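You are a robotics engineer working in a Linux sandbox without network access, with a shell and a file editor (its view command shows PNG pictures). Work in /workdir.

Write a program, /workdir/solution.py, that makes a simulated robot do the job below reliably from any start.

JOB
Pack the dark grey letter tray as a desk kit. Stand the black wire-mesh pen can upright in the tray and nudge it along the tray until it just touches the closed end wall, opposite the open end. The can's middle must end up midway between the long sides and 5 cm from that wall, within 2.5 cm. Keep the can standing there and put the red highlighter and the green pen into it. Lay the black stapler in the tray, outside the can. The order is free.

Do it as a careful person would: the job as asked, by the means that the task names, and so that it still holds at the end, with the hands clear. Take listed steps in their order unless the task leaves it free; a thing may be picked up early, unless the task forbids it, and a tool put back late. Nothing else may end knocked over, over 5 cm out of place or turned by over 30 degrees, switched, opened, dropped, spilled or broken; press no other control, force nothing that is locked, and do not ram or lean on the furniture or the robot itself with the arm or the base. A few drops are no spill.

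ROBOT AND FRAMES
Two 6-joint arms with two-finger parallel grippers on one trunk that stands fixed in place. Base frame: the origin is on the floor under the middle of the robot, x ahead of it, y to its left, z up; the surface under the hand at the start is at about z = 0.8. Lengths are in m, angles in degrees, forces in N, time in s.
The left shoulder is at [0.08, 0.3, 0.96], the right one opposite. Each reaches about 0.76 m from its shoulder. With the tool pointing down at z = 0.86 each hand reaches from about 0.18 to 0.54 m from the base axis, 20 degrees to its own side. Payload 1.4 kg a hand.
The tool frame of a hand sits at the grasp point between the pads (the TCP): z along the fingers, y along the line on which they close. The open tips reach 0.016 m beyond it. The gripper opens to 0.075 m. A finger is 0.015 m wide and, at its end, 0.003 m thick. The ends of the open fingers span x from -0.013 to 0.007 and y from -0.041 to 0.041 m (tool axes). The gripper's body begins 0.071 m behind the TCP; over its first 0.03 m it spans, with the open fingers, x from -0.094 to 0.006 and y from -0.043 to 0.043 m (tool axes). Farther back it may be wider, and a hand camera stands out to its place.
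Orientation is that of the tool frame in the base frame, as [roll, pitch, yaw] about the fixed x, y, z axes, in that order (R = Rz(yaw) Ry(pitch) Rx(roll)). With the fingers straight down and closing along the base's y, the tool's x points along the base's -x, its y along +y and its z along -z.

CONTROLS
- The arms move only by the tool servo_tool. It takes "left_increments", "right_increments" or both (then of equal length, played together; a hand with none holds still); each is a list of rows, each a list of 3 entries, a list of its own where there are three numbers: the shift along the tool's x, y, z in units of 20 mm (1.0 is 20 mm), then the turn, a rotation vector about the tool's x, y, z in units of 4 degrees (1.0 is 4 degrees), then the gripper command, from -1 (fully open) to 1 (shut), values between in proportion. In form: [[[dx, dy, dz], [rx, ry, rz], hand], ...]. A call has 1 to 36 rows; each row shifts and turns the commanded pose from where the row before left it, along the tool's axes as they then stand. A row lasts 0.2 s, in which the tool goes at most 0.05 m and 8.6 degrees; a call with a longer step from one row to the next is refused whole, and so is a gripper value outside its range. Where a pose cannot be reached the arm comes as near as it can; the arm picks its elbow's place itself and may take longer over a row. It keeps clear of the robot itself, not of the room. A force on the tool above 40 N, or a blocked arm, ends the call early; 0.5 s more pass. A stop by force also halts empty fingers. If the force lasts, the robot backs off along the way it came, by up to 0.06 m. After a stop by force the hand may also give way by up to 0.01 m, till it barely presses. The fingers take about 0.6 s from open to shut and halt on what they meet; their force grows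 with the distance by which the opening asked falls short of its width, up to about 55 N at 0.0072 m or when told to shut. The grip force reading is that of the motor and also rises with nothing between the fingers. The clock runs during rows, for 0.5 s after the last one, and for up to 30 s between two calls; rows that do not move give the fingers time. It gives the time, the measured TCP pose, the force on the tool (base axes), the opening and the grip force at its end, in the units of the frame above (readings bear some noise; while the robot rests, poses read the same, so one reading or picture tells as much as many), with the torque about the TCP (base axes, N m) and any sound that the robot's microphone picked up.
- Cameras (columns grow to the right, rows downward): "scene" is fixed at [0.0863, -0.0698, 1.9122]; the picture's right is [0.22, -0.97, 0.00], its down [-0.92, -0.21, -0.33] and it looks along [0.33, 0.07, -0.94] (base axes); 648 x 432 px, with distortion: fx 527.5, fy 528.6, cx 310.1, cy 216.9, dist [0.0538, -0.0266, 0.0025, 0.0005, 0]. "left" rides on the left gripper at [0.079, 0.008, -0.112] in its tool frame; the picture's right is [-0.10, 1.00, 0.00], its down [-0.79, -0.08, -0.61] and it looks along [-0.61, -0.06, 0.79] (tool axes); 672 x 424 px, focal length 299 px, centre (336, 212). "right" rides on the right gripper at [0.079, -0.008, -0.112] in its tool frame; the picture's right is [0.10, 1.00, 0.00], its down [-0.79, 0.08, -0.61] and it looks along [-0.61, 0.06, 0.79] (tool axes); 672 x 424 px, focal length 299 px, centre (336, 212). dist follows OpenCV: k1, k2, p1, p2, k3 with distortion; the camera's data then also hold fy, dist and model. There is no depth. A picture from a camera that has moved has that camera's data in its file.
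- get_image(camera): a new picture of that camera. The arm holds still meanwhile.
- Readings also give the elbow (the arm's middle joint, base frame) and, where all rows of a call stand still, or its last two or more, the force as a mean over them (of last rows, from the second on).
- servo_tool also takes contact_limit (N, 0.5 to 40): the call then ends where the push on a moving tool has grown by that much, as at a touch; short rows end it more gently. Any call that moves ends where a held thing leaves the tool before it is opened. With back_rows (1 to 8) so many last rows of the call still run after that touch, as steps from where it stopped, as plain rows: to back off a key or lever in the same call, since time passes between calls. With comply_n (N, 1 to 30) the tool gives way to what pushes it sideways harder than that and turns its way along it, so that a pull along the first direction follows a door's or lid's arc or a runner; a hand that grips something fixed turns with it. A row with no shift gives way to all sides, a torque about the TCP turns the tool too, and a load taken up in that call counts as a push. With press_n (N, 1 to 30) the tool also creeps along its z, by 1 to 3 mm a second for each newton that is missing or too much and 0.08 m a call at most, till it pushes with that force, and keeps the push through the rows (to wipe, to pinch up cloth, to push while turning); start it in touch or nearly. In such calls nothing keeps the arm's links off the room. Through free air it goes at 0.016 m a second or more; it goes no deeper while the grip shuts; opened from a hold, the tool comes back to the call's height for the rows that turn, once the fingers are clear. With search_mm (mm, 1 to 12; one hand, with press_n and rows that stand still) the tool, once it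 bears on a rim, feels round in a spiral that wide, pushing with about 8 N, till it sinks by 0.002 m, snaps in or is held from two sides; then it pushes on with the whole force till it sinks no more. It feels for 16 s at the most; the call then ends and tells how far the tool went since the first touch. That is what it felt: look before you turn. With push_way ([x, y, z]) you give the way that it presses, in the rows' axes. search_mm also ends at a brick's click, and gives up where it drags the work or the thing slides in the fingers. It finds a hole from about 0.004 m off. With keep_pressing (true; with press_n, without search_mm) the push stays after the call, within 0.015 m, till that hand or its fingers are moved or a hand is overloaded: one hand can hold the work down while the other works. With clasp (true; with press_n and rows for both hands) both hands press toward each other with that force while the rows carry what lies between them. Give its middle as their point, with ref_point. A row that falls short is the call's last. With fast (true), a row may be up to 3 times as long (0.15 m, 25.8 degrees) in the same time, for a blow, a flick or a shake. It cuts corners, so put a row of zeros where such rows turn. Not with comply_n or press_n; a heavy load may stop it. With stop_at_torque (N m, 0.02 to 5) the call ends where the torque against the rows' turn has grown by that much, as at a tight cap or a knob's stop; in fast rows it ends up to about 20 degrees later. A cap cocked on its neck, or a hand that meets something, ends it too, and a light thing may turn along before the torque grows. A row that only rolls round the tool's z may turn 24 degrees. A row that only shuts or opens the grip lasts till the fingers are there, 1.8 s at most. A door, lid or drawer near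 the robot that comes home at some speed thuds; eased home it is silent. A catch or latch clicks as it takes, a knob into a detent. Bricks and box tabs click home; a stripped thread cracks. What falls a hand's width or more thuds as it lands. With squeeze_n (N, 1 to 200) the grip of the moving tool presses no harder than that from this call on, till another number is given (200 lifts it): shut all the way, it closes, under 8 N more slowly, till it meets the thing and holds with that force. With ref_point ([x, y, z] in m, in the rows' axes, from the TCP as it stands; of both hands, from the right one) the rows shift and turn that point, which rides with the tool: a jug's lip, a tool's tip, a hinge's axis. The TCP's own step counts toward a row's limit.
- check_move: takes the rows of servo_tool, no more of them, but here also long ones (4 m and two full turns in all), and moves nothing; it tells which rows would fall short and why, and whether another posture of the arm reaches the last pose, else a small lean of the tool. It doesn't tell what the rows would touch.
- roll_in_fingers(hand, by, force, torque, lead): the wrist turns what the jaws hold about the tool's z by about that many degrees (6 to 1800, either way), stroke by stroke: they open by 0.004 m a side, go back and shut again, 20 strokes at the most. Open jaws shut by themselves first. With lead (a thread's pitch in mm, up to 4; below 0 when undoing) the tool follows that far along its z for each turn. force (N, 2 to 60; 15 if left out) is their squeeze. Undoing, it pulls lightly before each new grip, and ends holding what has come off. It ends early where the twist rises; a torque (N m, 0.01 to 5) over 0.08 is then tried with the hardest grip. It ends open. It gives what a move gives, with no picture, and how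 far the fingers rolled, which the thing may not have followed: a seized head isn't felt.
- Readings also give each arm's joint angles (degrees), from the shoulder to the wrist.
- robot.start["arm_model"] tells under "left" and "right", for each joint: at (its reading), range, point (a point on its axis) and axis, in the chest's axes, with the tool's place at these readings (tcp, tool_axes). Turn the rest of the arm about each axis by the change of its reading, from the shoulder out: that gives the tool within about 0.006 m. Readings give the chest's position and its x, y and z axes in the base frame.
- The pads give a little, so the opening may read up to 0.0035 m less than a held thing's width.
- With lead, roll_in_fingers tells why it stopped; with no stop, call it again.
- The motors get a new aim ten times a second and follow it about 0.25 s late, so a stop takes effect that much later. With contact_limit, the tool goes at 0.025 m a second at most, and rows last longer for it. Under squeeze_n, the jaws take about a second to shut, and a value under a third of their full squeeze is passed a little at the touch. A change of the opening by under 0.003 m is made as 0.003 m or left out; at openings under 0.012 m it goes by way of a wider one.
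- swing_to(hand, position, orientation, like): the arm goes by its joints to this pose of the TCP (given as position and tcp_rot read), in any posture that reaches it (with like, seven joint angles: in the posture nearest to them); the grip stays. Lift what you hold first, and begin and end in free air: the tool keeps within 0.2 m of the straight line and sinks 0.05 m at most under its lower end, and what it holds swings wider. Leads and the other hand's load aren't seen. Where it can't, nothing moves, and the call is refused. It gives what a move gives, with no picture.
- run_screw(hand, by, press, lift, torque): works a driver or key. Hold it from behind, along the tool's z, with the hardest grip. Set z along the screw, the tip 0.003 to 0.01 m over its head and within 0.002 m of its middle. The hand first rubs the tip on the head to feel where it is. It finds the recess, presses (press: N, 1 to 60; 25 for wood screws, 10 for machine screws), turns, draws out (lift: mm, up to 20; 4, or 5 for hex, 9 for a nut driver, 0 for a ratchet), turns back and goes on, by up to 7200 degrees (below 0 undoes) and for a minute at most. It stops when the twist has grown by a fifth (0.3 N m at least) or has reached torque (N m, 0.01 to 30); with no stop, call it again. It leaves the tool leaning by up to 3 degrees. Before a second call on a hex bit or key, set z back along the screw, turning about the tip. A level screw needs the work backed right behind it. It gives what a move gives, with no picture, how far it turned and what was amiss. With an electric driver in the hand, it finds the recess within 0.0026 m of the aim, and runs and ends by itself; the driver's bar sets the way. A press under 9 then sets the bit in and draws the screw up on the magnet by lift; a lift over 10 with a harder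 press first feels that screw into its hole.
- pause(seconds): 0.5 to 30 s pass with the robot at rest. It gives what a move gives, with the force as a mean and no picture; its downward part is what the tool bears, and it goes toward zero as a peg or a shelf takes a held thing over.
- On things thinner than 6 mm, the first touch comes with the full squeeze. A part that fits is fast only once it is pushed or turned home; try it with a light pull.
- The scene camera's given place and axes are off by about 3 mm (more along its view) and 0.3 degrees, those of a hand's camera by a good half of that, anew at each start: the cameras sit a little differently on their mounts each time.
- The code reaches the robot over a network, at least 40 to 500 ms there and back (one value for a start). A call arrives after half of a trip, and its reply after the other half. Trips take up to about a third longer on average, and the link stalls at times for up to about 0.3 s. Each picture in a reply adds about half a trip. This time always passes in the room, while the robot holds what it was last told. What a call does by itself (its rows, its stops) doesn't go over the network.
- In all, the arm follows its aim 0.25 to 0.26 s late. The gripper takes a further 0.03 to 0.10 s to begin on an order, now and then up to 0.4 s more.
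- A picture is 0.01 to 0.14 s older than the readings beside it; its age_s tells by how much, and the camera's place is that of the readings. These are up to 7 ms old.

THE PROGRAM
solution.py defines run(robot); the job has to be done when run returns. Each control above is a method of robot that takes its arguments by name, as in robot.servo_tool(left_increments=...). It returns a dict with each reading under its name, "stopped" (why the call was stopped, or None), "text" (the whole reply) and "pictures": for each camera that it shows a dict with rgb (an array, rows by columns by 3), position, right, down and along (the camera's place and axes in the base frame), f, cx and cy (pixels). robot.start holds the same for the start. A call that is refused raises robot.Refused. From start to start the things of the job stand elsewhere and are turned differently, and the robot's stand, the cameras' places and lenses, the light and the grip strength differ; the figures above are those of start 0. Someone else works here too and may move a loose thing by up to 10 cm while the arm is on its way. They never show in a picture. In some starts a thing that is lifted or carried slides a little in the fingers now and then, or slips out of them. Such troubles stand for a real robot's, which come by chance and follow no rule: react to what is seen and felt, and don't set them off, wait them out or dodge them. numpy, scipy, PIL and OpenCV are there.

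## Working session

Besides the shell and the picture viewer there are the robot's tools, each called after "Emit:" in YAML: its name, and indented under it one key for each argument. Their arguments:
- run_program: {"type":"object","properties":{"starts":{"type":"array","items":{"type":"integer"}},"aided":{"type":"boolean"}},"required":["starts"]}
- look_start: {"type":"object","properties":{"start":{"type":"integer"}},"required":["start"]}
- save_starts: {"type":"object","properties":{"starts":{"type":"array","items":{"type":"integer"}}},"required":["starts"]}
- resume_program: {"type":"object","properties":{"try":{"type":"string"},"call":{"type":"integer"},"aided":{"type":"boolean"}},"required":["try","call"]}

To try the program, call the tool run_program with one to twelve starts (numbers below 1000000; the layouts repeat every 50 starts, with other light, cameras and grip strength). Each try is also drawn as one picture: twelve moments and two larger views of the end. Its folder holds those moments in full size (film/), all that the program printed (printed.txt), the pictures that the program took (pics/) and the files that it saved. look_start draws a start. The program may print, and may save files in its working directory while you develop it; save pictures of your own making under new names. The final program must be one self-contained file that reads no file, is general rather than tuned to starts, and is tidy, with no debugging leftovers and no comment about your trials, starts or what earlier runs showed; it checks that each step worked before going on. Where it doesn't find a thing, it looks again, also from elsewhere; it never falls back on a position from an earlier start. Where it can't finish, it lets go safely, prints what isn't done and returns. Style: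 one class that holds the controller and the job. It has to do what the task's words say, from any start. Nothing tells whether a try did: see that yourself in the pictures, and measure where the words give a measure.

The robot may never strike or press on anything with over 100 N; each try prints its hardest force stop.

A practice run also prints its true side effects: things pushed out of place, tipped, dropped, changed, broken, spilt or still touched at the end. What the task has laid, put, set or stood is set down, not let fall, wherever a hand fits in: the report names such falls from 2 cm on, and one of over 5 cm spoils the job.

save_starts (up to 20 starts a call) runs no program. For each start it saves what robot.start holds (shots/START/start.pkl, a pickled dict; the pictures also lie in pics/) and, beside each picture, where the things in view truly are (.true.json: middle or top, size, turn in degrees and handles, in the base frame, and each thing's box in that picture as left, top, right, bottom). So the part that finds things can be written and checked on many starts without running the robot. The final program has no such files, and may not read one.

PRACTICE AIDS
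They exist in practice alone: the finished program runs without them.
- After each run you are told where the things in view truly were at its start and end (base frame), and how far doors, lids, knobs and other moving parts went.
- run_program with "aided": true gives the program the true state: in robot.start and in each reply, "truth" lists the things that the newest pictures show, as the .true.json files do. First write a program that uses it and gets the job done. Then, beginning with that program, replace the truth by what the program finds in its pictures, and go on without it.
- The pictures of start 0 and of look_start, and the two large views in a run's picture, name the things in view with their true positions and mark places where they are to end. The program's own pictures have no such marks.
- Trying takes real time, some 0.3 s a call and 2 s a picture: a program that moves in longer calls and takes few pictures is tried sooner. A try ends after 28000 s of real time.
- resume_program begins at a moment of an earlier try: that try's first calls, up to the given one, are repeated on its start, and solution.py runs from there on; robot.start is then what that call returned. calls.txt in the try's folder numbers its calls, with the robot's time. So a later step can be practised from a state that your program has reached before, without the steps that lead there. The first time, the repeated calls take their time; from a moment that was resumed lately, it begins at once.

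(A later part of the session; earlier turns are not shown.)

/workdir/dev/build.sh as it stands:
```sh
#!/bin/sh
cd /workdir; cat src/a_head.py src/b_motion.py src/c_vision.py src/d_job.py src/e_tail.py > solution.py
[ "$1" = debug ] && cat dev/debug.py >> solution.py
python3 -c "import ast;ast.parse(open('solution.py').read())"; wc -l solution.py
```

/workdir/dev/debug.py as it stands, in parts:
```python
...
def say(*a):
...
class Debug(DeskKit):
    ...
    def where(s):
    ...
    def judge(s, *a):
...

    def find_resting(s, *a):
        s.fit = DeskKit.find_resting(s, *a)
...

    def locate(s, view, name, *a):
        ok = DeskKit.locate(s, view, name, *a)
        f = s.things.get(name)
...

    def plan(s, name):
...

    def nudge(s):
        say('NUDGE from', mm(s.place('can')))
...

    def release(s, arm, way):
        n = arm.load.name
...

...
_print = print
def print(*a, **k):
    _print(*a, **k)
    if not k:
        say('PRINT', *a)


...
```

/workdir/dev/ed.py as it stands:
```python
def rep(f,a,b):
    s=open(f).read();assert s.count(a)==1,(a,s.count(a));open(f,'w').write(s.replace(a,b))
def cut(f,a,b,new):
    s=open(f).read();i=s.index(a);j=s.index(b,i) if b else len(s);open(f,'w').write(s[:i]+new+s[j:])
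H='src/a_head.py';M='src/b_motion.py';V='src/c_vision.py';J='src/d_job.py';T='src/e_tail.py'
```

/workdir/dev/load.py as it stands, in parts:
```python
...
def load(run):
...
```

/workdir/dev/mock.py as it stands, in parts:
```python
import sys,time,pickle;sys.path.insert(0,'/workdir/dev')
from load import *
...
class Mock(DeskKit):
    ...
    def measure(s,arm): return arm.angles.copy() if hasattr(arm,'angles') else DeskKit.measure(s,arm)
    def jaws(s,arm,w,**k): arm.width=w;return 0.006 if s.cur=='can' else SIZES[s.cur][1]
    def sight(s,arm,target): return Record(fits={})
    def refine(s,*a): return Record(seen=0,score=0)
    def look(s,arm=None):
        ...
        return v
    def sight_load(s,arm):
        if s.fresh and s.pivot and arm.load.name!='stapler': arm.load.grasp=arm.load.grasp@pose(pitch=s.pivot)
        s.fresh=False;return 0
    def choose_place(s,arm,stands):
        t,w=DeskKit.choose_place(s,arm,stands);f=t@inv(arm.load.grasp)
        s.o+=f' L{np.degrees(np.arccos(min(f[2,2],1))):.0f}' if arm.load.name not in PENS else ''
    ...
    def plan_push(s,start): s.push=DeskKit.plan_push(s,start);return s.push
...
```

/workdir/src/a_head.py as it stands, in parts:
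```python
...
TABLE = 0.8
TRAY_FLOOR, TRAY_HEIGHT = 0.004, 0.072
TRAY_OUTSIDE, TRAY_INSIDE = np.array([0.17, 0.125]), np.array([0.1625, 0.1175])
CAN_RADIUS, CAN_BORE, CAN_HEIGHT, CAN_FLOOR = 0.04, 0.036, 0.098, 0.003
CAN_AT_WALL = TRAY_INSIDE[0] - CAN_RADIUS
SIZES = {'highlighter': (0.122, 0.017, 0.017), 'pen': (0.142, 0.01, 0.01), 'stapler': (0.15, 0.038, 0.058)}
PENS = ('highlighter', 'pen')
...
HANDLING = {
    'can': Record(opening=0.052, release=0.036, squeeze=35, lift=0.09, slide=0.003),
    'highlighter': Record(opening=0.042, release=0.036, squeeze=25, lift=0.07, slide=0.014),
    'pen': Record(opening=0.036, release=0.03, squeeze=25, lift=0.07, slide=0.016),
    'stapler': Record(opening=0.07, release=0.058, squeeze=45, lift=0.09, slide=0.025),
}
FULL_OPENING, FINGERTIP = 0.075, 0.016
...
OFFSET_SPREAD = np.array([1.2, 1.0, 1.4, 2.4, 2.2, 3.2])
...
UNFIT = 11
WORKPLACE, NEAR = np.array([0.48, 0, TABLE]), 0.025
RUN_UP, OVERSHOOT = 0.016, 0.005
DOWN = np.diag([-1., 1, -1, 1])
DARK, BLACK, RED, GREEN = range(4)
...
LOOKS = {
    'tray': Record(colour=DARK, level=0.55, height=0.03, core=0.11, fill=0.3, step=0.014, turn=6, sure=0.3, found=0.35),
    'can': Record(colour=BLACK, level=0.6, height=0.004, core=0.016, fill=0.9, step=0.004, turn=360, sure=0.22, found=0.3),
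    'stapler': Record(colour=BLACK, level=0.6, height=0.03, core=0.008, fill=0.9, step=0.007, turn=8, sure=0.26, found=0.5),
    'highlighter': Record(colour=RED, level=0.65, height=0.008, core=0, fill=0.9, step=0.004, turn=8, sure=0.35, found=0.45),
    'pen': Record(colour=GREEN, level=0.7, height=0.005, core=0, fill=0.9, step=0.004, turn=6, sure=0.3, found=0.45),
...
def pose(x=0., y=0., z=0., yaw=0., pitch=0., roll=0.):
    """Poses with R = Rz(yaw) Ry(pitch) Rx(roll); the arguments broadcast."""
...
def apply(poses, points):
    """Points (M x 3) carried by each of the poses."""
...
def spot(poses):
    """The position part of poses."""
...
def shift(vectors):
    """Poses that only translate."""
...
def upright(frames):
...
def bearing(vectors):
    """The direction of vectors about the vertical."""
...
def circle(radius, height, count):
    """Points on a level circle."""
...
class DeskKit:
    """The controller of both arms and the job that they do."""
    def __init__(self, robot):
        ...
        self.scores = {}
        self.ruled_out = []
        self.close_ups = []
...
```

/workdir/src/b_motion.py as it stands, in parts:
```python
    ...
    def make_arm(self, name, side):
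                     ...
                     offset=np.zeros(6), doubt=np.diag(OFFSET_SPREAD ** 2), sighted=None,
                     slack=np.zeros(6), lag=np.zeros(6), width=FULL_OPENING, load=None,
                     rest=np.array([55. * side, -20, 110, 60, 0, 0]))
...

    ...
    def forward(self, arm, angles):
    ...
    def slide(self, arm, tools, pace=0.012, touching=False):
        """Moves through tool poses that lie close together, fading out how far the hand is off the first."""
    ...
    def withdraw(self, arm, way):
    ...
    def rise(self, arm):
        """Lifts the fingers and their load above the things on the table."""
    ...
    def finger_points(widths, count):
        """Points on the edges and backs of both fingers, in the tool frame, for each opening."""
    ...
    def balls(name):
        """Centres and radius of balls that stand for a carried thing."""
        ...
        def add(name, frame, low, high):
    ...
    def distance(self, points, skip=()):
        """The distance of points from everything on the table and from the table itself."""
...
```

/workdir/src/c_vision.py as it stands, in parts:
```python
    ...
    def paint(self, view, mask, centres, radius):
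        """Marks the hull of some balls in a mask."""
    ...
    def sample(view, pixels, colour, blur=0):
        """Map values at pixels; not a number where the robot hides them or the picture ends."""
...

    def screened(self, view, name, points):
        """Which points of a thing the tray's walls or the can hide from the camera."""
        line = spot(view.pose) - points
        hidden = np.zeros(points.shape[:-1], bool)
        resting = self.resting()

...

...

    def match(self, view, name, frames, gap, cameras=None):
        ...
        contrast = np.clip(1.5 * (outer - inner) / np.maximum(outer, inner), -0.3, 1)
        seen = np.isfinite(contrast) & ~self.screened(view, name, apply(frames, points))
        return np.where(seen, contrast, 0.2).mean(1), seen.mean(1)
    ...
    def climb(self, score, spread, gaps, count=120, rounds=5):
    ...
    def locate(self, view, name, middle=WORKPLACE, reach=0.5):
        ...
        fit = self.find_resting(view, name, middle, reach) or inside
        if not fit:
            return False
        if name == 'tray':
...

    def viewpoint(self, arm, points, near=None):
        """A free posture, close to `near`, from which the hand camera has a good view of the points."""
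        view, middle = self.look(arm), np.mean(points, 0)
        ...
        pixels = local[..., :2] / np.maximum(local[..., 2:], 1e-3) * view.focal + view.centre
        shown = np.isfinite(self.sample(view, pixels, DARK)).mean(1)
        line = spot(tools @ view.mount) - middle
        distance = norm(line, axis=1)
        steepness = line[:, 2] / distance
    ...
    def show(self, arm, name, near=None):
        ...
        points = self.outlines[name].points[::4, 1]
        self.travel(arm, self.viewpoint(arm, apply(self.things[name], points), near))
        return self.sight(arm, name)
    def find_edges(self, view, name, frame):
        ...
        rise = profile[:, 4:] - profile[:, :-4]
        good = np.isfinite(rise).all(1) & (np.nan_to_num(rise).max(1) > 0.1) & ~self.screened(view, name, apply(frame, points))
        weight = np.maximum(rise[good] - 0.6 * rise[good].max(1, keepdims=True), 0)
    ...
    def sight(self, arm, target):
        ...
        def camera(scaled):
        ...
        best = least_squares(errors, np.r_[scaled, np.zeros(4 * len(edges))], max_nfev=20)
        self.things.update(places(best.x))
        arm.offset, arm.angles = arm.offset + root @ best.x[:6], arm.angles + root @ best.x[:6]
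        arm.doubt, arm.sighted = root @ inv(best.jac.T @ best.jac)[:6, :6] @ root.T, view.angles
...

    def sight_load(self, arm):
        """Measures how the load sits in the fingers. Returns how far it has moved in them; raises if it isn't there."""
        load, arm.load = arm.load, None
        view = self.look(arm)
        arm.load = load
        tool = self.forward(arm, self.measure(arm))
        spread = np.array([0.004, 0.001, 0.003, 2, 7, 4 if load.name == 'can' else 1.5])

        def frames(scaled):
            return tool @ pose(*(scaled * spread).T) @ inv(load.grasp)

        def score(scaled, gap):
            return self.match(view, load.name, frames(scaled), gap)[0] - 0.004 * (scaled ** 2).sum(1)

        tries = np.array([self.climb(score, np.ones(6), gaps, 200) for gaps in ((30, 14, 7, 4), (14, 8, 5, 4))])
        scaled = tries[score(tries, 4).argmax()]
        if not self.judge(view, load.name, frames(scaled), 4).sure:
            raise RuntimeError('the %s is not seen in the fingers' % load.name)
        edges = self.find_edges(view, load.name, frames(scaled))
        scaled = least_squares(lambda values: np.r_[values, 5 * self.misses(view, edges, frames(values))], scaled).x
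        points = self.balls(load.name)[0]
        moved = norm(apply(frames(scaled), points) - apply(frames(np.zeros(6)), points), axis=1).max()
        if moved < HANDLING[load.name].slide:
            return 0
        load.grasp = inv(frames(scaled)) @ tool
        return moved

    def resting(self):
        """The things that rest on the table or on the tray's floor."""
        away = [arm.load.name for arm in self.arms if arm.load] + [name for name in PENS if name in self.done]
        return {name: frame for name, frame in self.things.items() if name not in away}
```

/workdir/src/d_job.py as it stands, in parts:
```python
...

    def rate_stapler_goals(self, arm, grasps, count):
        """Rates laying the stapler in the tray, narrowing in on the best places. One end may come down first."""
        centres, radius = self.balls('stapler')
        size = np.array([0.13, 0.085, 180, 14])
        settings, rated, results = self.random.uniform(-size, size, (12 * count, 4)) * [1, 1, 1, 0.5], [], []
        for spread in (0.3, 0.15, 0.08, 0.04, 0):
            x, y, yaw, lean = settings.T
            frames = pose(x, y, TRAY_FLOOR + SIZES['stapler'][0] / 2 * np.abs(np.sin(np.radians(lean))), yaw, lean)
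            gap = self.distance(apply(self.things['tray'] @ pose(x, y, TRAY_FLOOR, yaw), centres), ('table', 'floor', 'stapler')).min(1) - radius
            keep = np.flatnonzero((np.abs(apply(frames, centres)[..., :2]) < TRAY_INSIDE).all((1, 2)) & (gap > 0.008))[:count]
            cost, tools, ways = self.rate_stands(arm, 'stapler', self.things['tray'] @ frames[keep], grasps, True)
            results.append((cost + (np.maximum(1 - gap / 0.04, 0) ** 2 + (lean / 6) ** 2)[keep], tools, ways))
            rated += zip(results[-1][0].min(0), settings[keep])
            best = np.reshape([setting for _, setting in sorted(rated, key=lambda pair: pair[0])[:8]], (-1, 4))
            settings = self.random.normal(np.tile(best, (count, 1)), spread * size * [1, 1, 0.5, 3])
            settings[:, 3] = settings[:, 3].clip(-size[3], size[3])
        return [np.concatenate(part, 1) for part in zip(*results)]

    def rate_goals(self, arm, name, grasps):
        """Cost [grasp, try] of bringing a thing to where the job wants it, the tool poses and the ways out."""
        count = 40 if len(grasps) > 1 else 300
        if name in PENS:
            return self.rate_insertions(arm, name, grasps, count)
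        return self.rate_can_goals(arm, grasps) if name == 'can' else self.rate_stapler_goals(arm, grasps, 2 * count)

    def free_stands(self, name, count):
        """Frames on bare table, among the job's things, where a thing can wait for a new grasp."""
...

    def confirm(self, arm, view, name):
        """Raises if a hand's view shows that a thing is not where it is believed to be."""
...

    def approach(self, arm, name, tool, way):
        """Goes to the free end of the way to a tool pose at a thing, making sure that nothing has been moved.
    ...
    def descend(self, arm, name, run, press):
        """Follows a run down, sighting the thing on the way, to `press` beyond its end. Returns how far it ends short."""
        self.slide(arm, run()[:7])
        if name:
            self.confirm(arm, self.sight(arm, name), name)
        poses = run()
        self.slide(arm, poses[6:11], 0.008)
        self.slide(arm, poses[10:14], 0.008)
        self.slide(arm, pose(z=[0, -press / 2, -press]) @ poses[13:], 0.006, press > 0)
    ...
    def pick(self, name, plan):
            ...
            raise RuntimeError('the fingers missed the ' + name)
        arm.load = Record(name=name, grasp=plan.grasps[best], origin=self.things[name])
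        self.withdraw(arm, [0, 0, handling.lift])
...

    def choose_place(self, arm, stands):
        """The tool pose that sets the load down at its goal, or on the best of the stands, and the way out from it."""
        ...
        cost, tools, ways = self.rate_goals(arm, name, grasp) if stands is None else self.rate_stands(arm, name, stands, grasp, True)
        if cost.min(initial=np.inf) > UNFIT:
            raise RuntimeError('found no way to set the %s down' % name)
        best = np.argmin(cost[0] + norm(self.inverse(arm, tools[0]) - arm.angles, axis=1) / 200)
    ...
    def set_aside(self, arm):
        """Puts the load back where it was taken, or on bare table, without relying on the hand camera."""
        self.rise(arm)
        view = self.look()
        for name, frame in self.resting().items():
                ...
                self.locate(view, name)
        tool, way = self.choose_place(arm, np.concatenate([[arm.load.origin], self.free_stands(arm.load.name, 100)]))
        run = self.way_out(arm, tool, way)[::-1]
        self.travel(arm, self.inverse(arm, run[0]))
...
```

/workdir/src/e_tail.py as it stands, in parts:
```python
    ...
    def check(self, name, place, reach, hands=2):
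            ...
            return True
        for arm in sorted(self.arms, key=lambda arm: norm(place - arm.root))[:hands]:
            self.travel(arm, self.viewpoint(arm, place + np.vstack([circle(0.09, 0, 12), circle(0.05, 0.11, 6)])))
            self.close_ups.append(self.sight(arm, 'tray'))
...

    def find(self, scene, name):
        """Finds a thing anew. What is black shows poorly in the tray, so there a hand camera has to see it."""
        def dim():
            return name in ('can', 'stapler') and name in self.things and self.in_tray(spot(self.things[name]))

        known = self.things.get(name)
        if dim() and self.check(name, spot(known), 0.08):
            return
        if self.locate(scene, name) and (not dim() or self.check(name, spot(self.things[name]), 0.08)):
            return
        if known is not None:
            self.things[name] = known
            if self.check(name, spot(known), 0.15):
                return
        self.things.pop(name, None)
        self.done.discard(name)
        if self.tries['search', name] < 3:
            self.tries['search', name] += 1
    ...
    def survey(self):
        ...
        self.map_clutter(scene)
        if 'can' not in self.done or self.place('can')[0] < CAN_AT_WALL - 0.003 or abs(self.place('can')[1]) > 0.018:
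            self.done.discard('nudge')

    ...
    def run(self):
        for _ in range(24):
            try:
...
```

View /workdir/v/m.png

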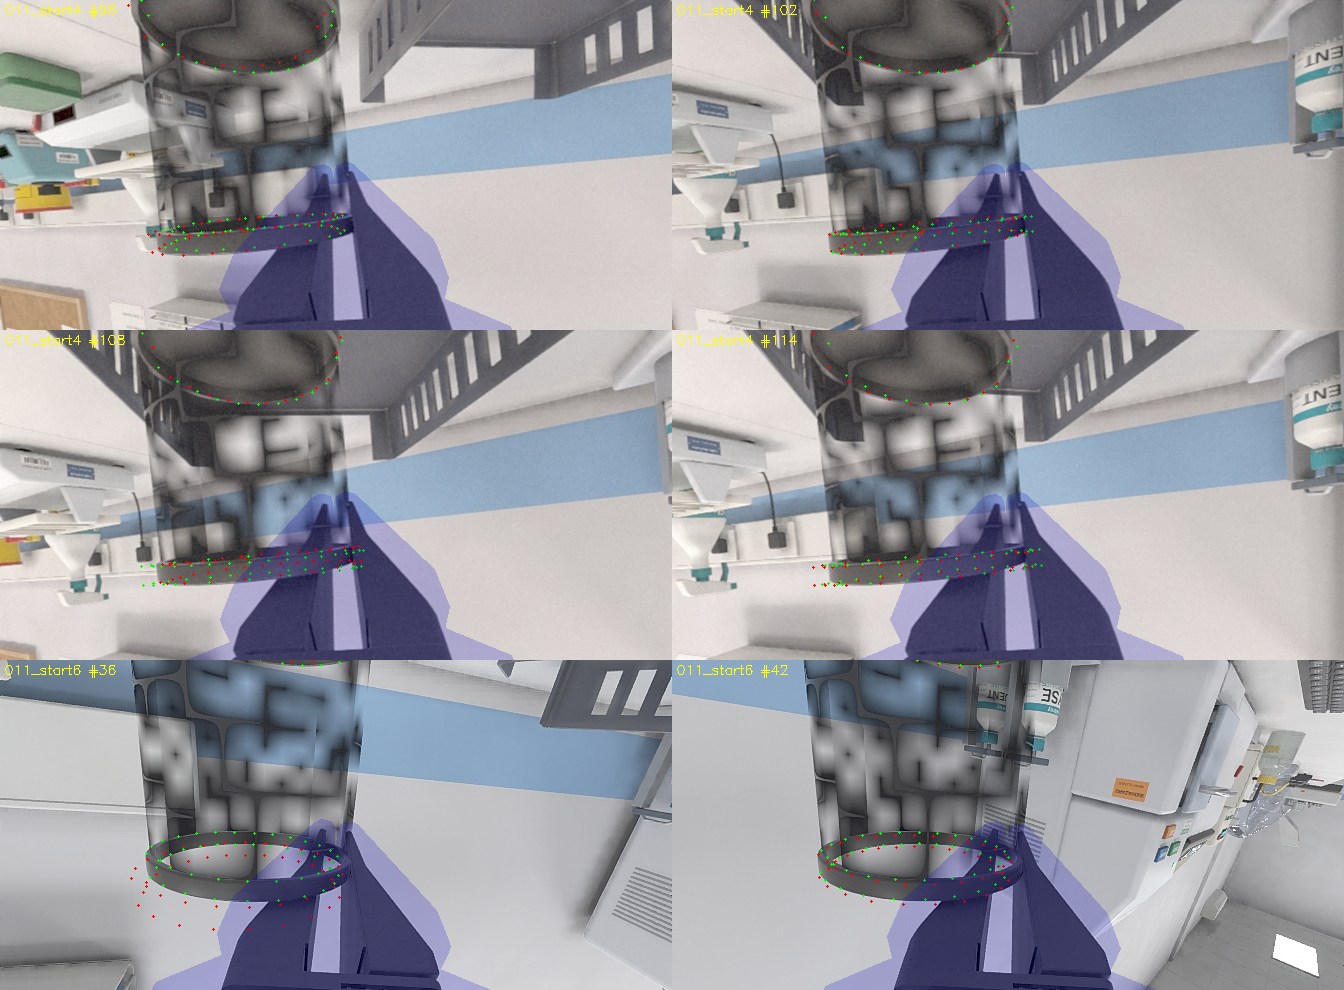

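```bash
cd /workdir && cp -r src src_v3 && cat > dev/p6.py <<'E'
import sys;sys.path.insert(0,'dev')
from ed import *
rep(H,"np.array([0.1625, 0.1175])","np.array([0.164, 0.1175])")
rep(H,"RUN_UP, OVERSHOOT = 0.016, 0.005","RUN_UP, OVERSHOOT = 0.016, 0.005")
rep(H,"self.ruled_out = []","self.doubts = []")
rep(H,"slide=0.025)","slide=np.inf)")
rep(M if 0 else H,"slack=np.zeros(6), lag=np.zeros(6), width=FULL_OPENING, load=None,","slack=np.zeros(6), lag=np.zeros(6), width=FULL_OPENING, load=None, spots=np.zeros((0, 5)),")

# screening for several eyes
rep(V,'''    def screened(self, view, name, points):
        """Which points of a thing the tray's walls or the can hide from the camera."""
        line = spot(view.pose) - points
        hidden = np.zeros(points.shape[:-1], bool)
''','''    def screened(self, eye, name, points):
        """Which points of a thing the tray's walls or the can hide from a camera at `eye`."""
        line = eye - points
        hidden = np.zeros(line.shape[:-1], bool)
''')
rep(V,"~self.screened(view, name, apply(frames, points))","~self.screened(spot(view.pose), name, apply(frames, points))")
rep(V,"~self.screened(view, name, apply(frame, points))","~self.screened(spot(view.pose), name, apply(frame, points))")
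rep(V,"def viewpoint(self, arm, points, near=None):","def viewpoint(self, arm, name, points, near=None):")
rep(V,'has a good view of the points."""','has a good view of a thing\'s points."""')
rep(V,'''        shown = np.isfinite(self.sample(view, pixels, DARK)).mean(1)
        line = spot(tools @ view.mount) - middle
''','''        eyes = spot(tools @ view.mount)
        shown = (np.isfinite(self.sample(view, pixels, DARK)) & ~self.screened(eyes[:, None], name, points)).mean(1)
        line = eyes - middle
''')
rep(V,"self.viewpoint(arm, apply(self.things[name], points), near)","self.viewpoint(arm, name, apply(self.things[name], points), near)")

cut(V,"    def find_resting(","        if not fit:\n            return False",'''    def find_resting(self, view, name, middle, reach, wrong):
        """The best fit of a thing on the table or in the tray, the more like its last pose the better, or None."""
        known = self.things.get(name)
        origin, leash = (WORKPLACE, 0.35) if known is None else (spot(known), 0.12)

        def worth(fit):
            away = norm((spot(fit.frame) - origin)[:2])
            alike = 1 if known is None else fit.frame[:3, 0] @ known[:3, 0]
            if fit.seen < 0.3 or name == 'tray' and alike < 0.5 or any(norm(spot(fit.frame) - place) < 0.02 for place in wrong):
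                return 0
            bonus = (away < 0.01) * (0.04 + 0.06 * (alike > 0.98)) - 1.5 * max(away - leash, 0)
            return min(fit.score, fit.whole + 0.15) + bonus - 0.04 * (not upright(fit.frame))

        fits = self.search(view, name, middle, reach)
        if known is not None:
            fits += self.search(view, name, origin, NEAR) + [self.refine(view, name, known, 0.005, 3)]
            stayed = [worth(fit) for fit in fits if norm(spot(fit.frame) - origin) < 0.01]
            if name == 'can' and max(stayed, default=0) < LOOKS[name].found + 0.1:
                fits += self.search(view, name, middle, min(reach, 0.35), fallen=True)
        best = max(fits, key=worth, default=None)
        return best if best and worth(best) > LOOKS[name].found else None

    def locate(self, view, name, middle=WORKPLACE, reach=0.5, wrong=()):
        """Looks for a thing in a view, but not at the `wrong` places, and notes where it is. Returns whether it was found."""
        inside = None
        if name in SIZES and 'can' in self.done:
            inside = self.find_in_can(view, name) if view.close and name in PENS else None
            view = Record(**{**vars(view), 'blurred': {}, 'hidden': view.hidden.copy()})
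            top = circle(0.06, 0.135, 12) if name in PENS else circle(CAN_RADIUS, CAN_HEIGHT, 12)
            self.paint(view, view.hidden, apply(self.things['can'], np.vstack([circle(CAN_RADIUS, 0, 12), top])), 0.004)
        fit = self.find_resting(view, name, middle, reach, wrong) or inside
''')

rep(V,"        self.things.update(places(best.x))\n","""        for name, frame in places(best.x).items():
            self.things[name] = pose(z=frames[name][2, 3] - frame[2, 3]) @ frame
""")

cut(V,"    def sight_load(","    def resting(",'''    def sight_load(self, arm):
        """Measures how the load sits in the fingers. Returns how far it has moved in them; raises if it is gone."""
        load, arm.load = arm.load, None
        view = self.look(arm)
        arm.load = load
        tool = self.forward(arm, self.measure(arm))
        spread = np.array([0.004, 0.001, 0.003, 2, 7, 4 if load.name == 'can' else 1.5])

        def frames(scaled):
            return tool @ pose(*(scaled * spread).T) @ inv(load.planned)

        def score(scaled, gap):
            return self.match(view, load.name, frames(scaled), gap)[0] - 0.004 * (scaled ** 2).sum(1)

        tries = np.array([self.climb(score, np.ones(6), gaps, 200) for gaps in ((30, 14, 7, 4), (14, 8, 5, 4))])
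        scaled = tries[score(tries, 4).argmax()]
        fit = self.judge(view, load.name, frames(scaled), 4)
        if not (fit.sure if load.name == 'can' else self.reading[arm.name + '_opening'] > SIZES[load.name][1] / 3):
            raise RuntimeError('the %s is not in the fingers' % load.name)
        believed = tool @ inv(load.grasp)
        if not fit.sure or fit.score < self.judge(view, load.name, believed, 4).score + 0.06:
            return 0
        edges = self.find_edges(view, load.name, fit.frame)
        found = frames(least_squares(lambda values: np.r_[values, 5 * self.misses(view, edges, frames(values))], scaled).x)
        moved = norm(np.subtract(*apply(np.array([found, believed]), self.balls(load.name)[0])), axis=1).max()
        if moved < HANDLING[load.name].slide:
            return 0
        load.grasp = inv(found) @ tool
        return moved

''')

cut(J,"    def rate_stapler_goals(","    def rate_goals(",'''    def rate_stapler_goals(self, arm, grasps, count):
        """Rates laying the stapler in the tray, narrowing in on the best spots, which the arm keeps for next time.

        A spot is x, y and turn in the tray, a lean, and a little height that the stapler has left to settle by itself.
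        """
        centres, radius = self.balls('stapler')
        high = np.array([0.13, 0.085, 180, 12, 0.01])
        spots = np.vstack([arm.spots, self.random.uniform(-high, high, (12 * count, 5)) * [1, 1, 1, 0.5, 1]])
        rounds = []
        for spread in (0.3, 0.15, 0.08, 0.04, 0):
            x, y, yaw, lean, hover = spots.T
            height = np.maximum(hover, 0) + SIZES['stapler'][0] / 2 * np.abs(np.sin(np.radians(lean)))
            frames = pose(x, y, TRAY_FLOOR + height, yaw, lean)
            settled = apply(self.things['tray'] @ pose(x, y, TRAY_FLOOR, yaw), centres)
            gap = self.distance(settled, ('table', 'floor', 'stapler')).min(1) - radius
            keep = np.flatnonzero(self.in_tray(settled).all(1) & (gap > 0.008) & (height < 0.018))[:count + len(arm.spots)]
            cost, tools, ways = self.rate_stands(arm, 'stapler', self.things['tray'] @ frames[keep], grasps, True)
            cost += (np.maximum(1 - gap / 0.04, 0) ** 2 + (height / 0.009) ** 2)[keep]
            rounds.append((cost, tools, ways, spots[None, keep]))
            cost, tools, ways, (spots,) = [np.concatenate(part, 1) for part in zip(*rounds)]
            best = spots[np.argsort(cost.min(0))[:8]]
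            rated, spots = spots, self.random.normal(np.tile(best, (count, 1)), spread * high * [1, 1, 0.5, 3, 4])
        arm.spots = rated[np.unique(cost.argmin(1)[cost.min(1) < UNFIT])]
        return cost, tools, ways

''')

cut(J,"    def confirm(","    def approach(",'''    def doubted(self, name):
        """Whether a hand has missed a thing at the place where it is believed to be."""
        return any(name == other and norm(spot(self.things[name]) - place) < 0.012 for other, place in self.doubts)

    def confirm(self, arm, view, name):
        """Raises if a hand's view shows that a thing has gone. A place that has been doubted and checked is trusted."""
        fit = view.fits.get(name)
        if fit and fit.seen > 0.25 and fit.score < 0.15 and not self.doubted(name):
            arm.doubt = arm.doubt + np.diag(OFFSET_SPREAD ** 2) / 4
            self.doubts.append((name, spot(self.things[name])))
            raise RuntimeError('the %s hand does not see the %s where it was' % (arm.name, name))

''')
rep(J,'''        self.slide(arm, run()[:7])
        if name:
            self.confirm(arm, self.sight(arm, name), name)
        poses = run()
        self.slide(arm, poses[6:11], 0.008)
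''','''        for leg, pace in ((slice(0, 7), 0.012), (slice(6, 11), 0.008)):
            self.slide(arm, run()[leg], pace)
            if name:
                self.confirm(arm, self.sight(arm, name), name)
        poses = run()
''')
rep(J,"Record(name=name, grasp=plan.grasps[best], origin=self.things[name])","Record(name=name, grasp=plan.grasps[best], planned=plan.grasps[best], origin=self.things[name])")
rep(J,"def choose_place(self, arm, stands):","def choose_place(self, arm, stands, limit=1.5 * UNFIT):")
rep(J,"if cost.min(initial=np.inf) > UNFIT:\n            raise RuntimeError('found no way to set","if cost.min(initial=np.inf) > limit:\n            raise RuntimeError('found no way to set")
rep(J,'''"""Puts the load back where it was taken, or on bare table, without relying on the hand camera."""
        self.rise(arm)
''','''"""Puts the load back where and as it was taken, or on bare table, without relying on the hand camera."""
        self.rise(arm)
        arm.load.grasp = arm.load.planned
''')
rep(J,"        tool, way = self.choose_place(arm, np.concatenate([[arm.load.origin], self.free_stands(arm.load.name, 100)]))\n",
"        stands = np.concatenate([[arm.load.origin], self.free_stands(arm.load.name, 100)])\n        tool, way = self.choose_place(arm, stands, 5 * UNFIT)\n")

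cut(J,"    def nudge(",None,'''    def pushed_to(self, arm, way):
        """How far along `way` the hand, as it stands, has brought the can's middle beyond the end of a push."""
        frame = pose(*self.push_end(), bearing(way))
        ahead, aside, up = apply(inv(frame) @ self.forward(arm, self.measure(arm)), self.finger_points(arm.width, 20)).T
        chord = np.where(up < CAN_HEIGHT, CAN_RADIUS ** 2 - aside ** 2, -1)
        return np.max(ahead[chord > 0] + np.sqrt(chord[chord > 0]), initial=-1)

    def nudge(self):
        """Pushes the standing can along the tray until it meets the closed end."""
        start = spot(self.things['can'])
        push = self.plan_push(start)
        if push.cost > UNFIT:
            self.done.discard('can')
            raise RuntimeError('found no way to nudge the can from where it stands')
        arm, lift = push.arm, [0, 0, TABLE + CAN_HEIGHT + 0.06 - spot(push.tool)[2]]
        self.jaws(arm, push.width)
        run = self.approach(arm, 'can', shift(-RUN_UP * push.way) @ push.tool, lift)
        if self.descend(arm, 'can', run, 0) > 0.014:
            raise RuntimeError('the fingers met something beside the can')
        way = max(((self.push_end() - place) * [1, 1, 0] for place in (start, spot(self.things['can']))), key=norm)
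        poses = shift(np.linspace(0, way + RUN_UP * push.way, 16)) @ run()[-1]
        self.slide(arm, poses[:4], 0.005)
        self.slide(arm, poses[3:12], 0.005)
        self.slide(arm, poses[11:], 0.003, True)
        short = -self.pushed_to(arm, way)
        if 0.003 < short < 0.02:
            self.slide(arm, shift(np.linspace(0, short * push.way, 4)) @ poses[-1], 0.003, True)
        self.things['can'] = self.things['tray'] @ pose(CAN_AT_WALL, 0, TRAY_FLOOR)
        self.withdraw(arm, -0.012 * push.way)
        self.withdraw(arm, lift)
        self.done.add('nudge')
''')

rep(T,"self.viewpoint(arm, place + np.vstack([circle(0.09, 0, 12), circle(0.05, 0.11, 6)])))","self.viewpoint(arm, name, place + around))")
rep(T,"        for arm in sorted(self.arms, key=lambda arm: norm(place - arm.root))[:hands]:\n","        around = np.vstack([circle(0.09, 0, 12), circle(0.04, 0.03, 8), circle(0.05, 0.11, 6)])\n        for arm in sorted(self.arms, key=lambda arm: norm(place - arm.root))[:hands]:\n")
cut(T,"    def find(","        self.things.pop(name, None)",'''    def find(self, scene, name):
        """Finds a thing anew. A hand has to see it where one missed it before and, if it is black, in the tray."""
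        def dim():
            return name in ('can', 'stapler') and self.in_tray(spot(self.things[name]))

        before, wrong = dict(self.things), []
        if name in before and dim() and self.check(name, spot(before[name]), 0.08):
            return
        while len(wrong) < 3 and self.locate(scene, name, wrong=wrong):
            place = spot(self.things[name])
            if not (dim() or self.doubted(name)) or self.check(name, place, 0.08):
                return
            wrong.append(place)
            self.things = dict(before)
        if name in before and self.check(name, spot(before[name]), 0.15):
            return
''')
rep(T,"""        if 'can' not in self.done or self.place('can')[0] < CAN_AT_WALL - 0.003 or abs(self.place('can')[1]) > 0.018:
""","""        gap = 0.002 if self.tries['nudge'] < 2 and not self.done & set(SIZES) else 0.006
        if 'can' not in self.done or self.place('can')[0] < CAN_AT_WALL - gap or abs(self.place('can')[1]) > 0.018:
""")
rep(T,"range(24)","range(30)")
E
python3 dev/p6.py && python3 - <<'E'
import sys;sys.path.insert(0,'/workdir/dev')
from ed import *
import os;os.chdir('/workdir')
D='dev/debug.py'
rep(D,"    def locate(s, view, name, *a):\n        ok = DeskKit.locate(s, view, name, *a)","    def locate(s, view, name, *a, **k):\n        ok = DeskKit.locate(s, view, name, *a, **k)")
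rep(D,"    _print(*a, **k)\n    if not k:","    if k or a[0] != 'Trouble:':\n        _print(*a, **k)\n    if not k:")
rep(D,"    def release(s, arm, way):","    def pushed_to(s, arm, way):\n        r = DeskKit.pushed_to(s, arm, way)\n        say('  pushed_to %.1f' % (r * 1e3))\n        return r\n\n    def release(s, arm, way):")
rep('dev/mock.py',"def choose_place(s,arm,stands):\n        t,w=DeskKit.choose_place(s,arm,stands)","def choose_place(s,arm,stands,*a):\n        t,w=DeskKit.choose_place(s,arm,stands,*a)")
E
dev/build.sh debug; export OMP_NUM_THREADS=1 OPENBLAS_NUM_THREADS=1; (python3 dev/mock.py 4 9 2 > /tmp/a & python3 dev/mock.py 6 25 32 >/tmp/b; wait); cat /tmp/a /tmp/b
```

```text
1487 solution.py
 4 |can r2.2(36) L0 l0.5(48) L0 g33 r15|nudge l1.6|sta l6.2(53,15) L7 g6 r5|hig r3.1(0) l1.6(24) g15 r62|pen l0.1(8) g20 r41 t27
 9 |can r3.4(36) L0 l2.2(60) L4 g18 r13|nudge l2.5|sta l6.5(53,-26) L5 g7 r4|hig r3.2(17) g9 r4|pen l1.8(12) r0.2(0) g20 r17 t28
 2 |can r2.4(48) L0 l0.4(44) L0 g30 r16|nudge l1.9|sta l2.9(53,-0) L2 g15 r8|hig r3.3(12) l1.7(25) g15 r58|pen r1.5(24) g12 r2 t21
 6 |can r4.2(72) L0 g22 r9|nudge l1.8|sta r7.9(53,0) FAIL found no way to set the stapler down|hig r4.9(7) g6 r8|pen r2.5(0) r0.8(16) g20 r32 t19
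25 |can l0.4(44) L0 g28 r46|nudge l0.5|sta l4.9(20,-12) L4 g22 r8|hig l3.9(12) l2.2(25) g11 r70|pen l0.4(24) g20 r68 t19
32 |can l2.7(64) L0 g23 r60|nudge l1.2|sta l2.7(53,15) L4 g16 r7|hig r1.7(16) g13 r36|pen l0.9(17) g21 r53 t16Traceback (most recent call last):
  File "/workdir/dev/p6.py", line 7, in <module>
    rep(M if 0 else H,"slack=np.zeros(6), lag=np.zeros(6), width=FULL_OPENING, load=None,","slack=np.zeros(6), lag=np.zeros(6), width=FULL_OPENING, load=None, spots=np.zeros((0, 5)),")
    ~~~^^^^^^^^^^^^^^^^^^^^^^^^^^^^^^^^^^^^^^^^^^^^^^^^^^^^^^^^^^^^^^^^^^^^^^^^^^^^^^^^^^^^^^^^^^^^^^^^^^^^^^^^^^^^^^^^^^^^^^^^^^^^^^^^^^^^^^^^^^^^^^^^^^^^^^^^^^^^^^^^^^^^^^^^^^^^^^^^^
  File "/workdir/dev/ed.py", line 2, in rep
    s=open(f).read();assert s.count(a)==1,(a,s.count(a));open(f,'w').write(s.replace(a,b))
                            ^^^^^^^^^^^^^
AssertionError: ('slack=np.zeros(6), lag=np.zeros(6), width=FULL_OPENING, load=None,', 0)
```

```bash
cd /workdir && cp src_v3/* src/ && sed -i 's/rep(M if 0 else H,/rep(M,/' dev/p6.py && python3 dev/p6.py && python3 - <<'E'
import sys;sys.path.insert(0,'/workdir/dev')
from ed import *
import os;os.chdir('/workdir')
D='dev/debug.py'
rep(D,"    def locate(s, view, name, *a):\n        ok = DeskKit.locate(s, view, name, *a)","    def locate(s, view, name, *a, **k):\n        ok = DeskKit.locate(s, view, name, *a, **k)")
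rep(D,"    _print(*a, **k)\n    if not k:","    if k or a[0] != 'Trouble:':\n        _print(*a, **k)\n    if not k:")
rep(D,"    def release(s, arm, way):","    def pushed_to(s, arm, way):\n        r = DeskKit.pushed_to(s, arm, way)\n        say('  pushed_to %.1f' % (r * 1e3))\n        return r\n\n    def release(s, arm, way):")
rep('dev/mock.py',"def choose_place(s,arm,stands):\n        t,w=DeskKit.choose_place(s,arm,stands)","def choose_place(s,arm,stands,*a):\n        t,w=DeskKit.choose_place(s,arm,stands,*a)")
E
dev/build.sh debug; export OMP_NUM_THREADS=1 OPENBLAS_NUM_THREADS=1; (python3 dev/mock.py 4 9 2 > /tmp/a & python3 dev/mock.py 6 25 32 >/tmp/b; wait); cat /tmp/a /tmp/b
```

```text
1523 solution.py
 4 |can r2.2(36) L0 l0.5(48) L0 g33 r15|nudge l1.6|sta l5.6(53,15) L7 g6 r5|hig r3.1(12) l1.5(24) g15 r63|pen l0.1(8) g20 r42 t23
 9 |can r3.4(36) L0 l2.2(60) L4 g18 r13|nudge l2.5|sta l6.8(57,-12) L3 g8 r6|hig r3.9(17) g7 r9|pen l1.9(12) r0.2(0) g20 r15 t23
 2 |can r2.4(48) L0 l0.4(44) L0 g30 r16|nudge l1.9|sta l3.0(53,-12) L3 g17 r7|hig r3.2(12) l1.6(24) g15 r59|pen r1.5(24) g10 r10 t20
 6 |can r4.2(72) L0 g22 r9|nudge l1.8|sta r6.6(53,-12) L8 g8 r0|hig r3.4(24) l1.5(24) g15 r65|pen r0.8(17) g21 r21 t18
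25 |can l0.4(44) L0 g28 r46|nudge l0.5|sta l4.9(20,-12) L4 g23 r10|hig l3.7(12) l2.0(24) g11 r69|pen l0.3(16) g21 r56 t16
32 |can l2.7(64) L0 g23 r60|nudge l1.2|sta l3.0(53,-12) L3 g16 r6|hig r1.7(16) g13 r36|pen l0.9(17) g21 r54 t14
```

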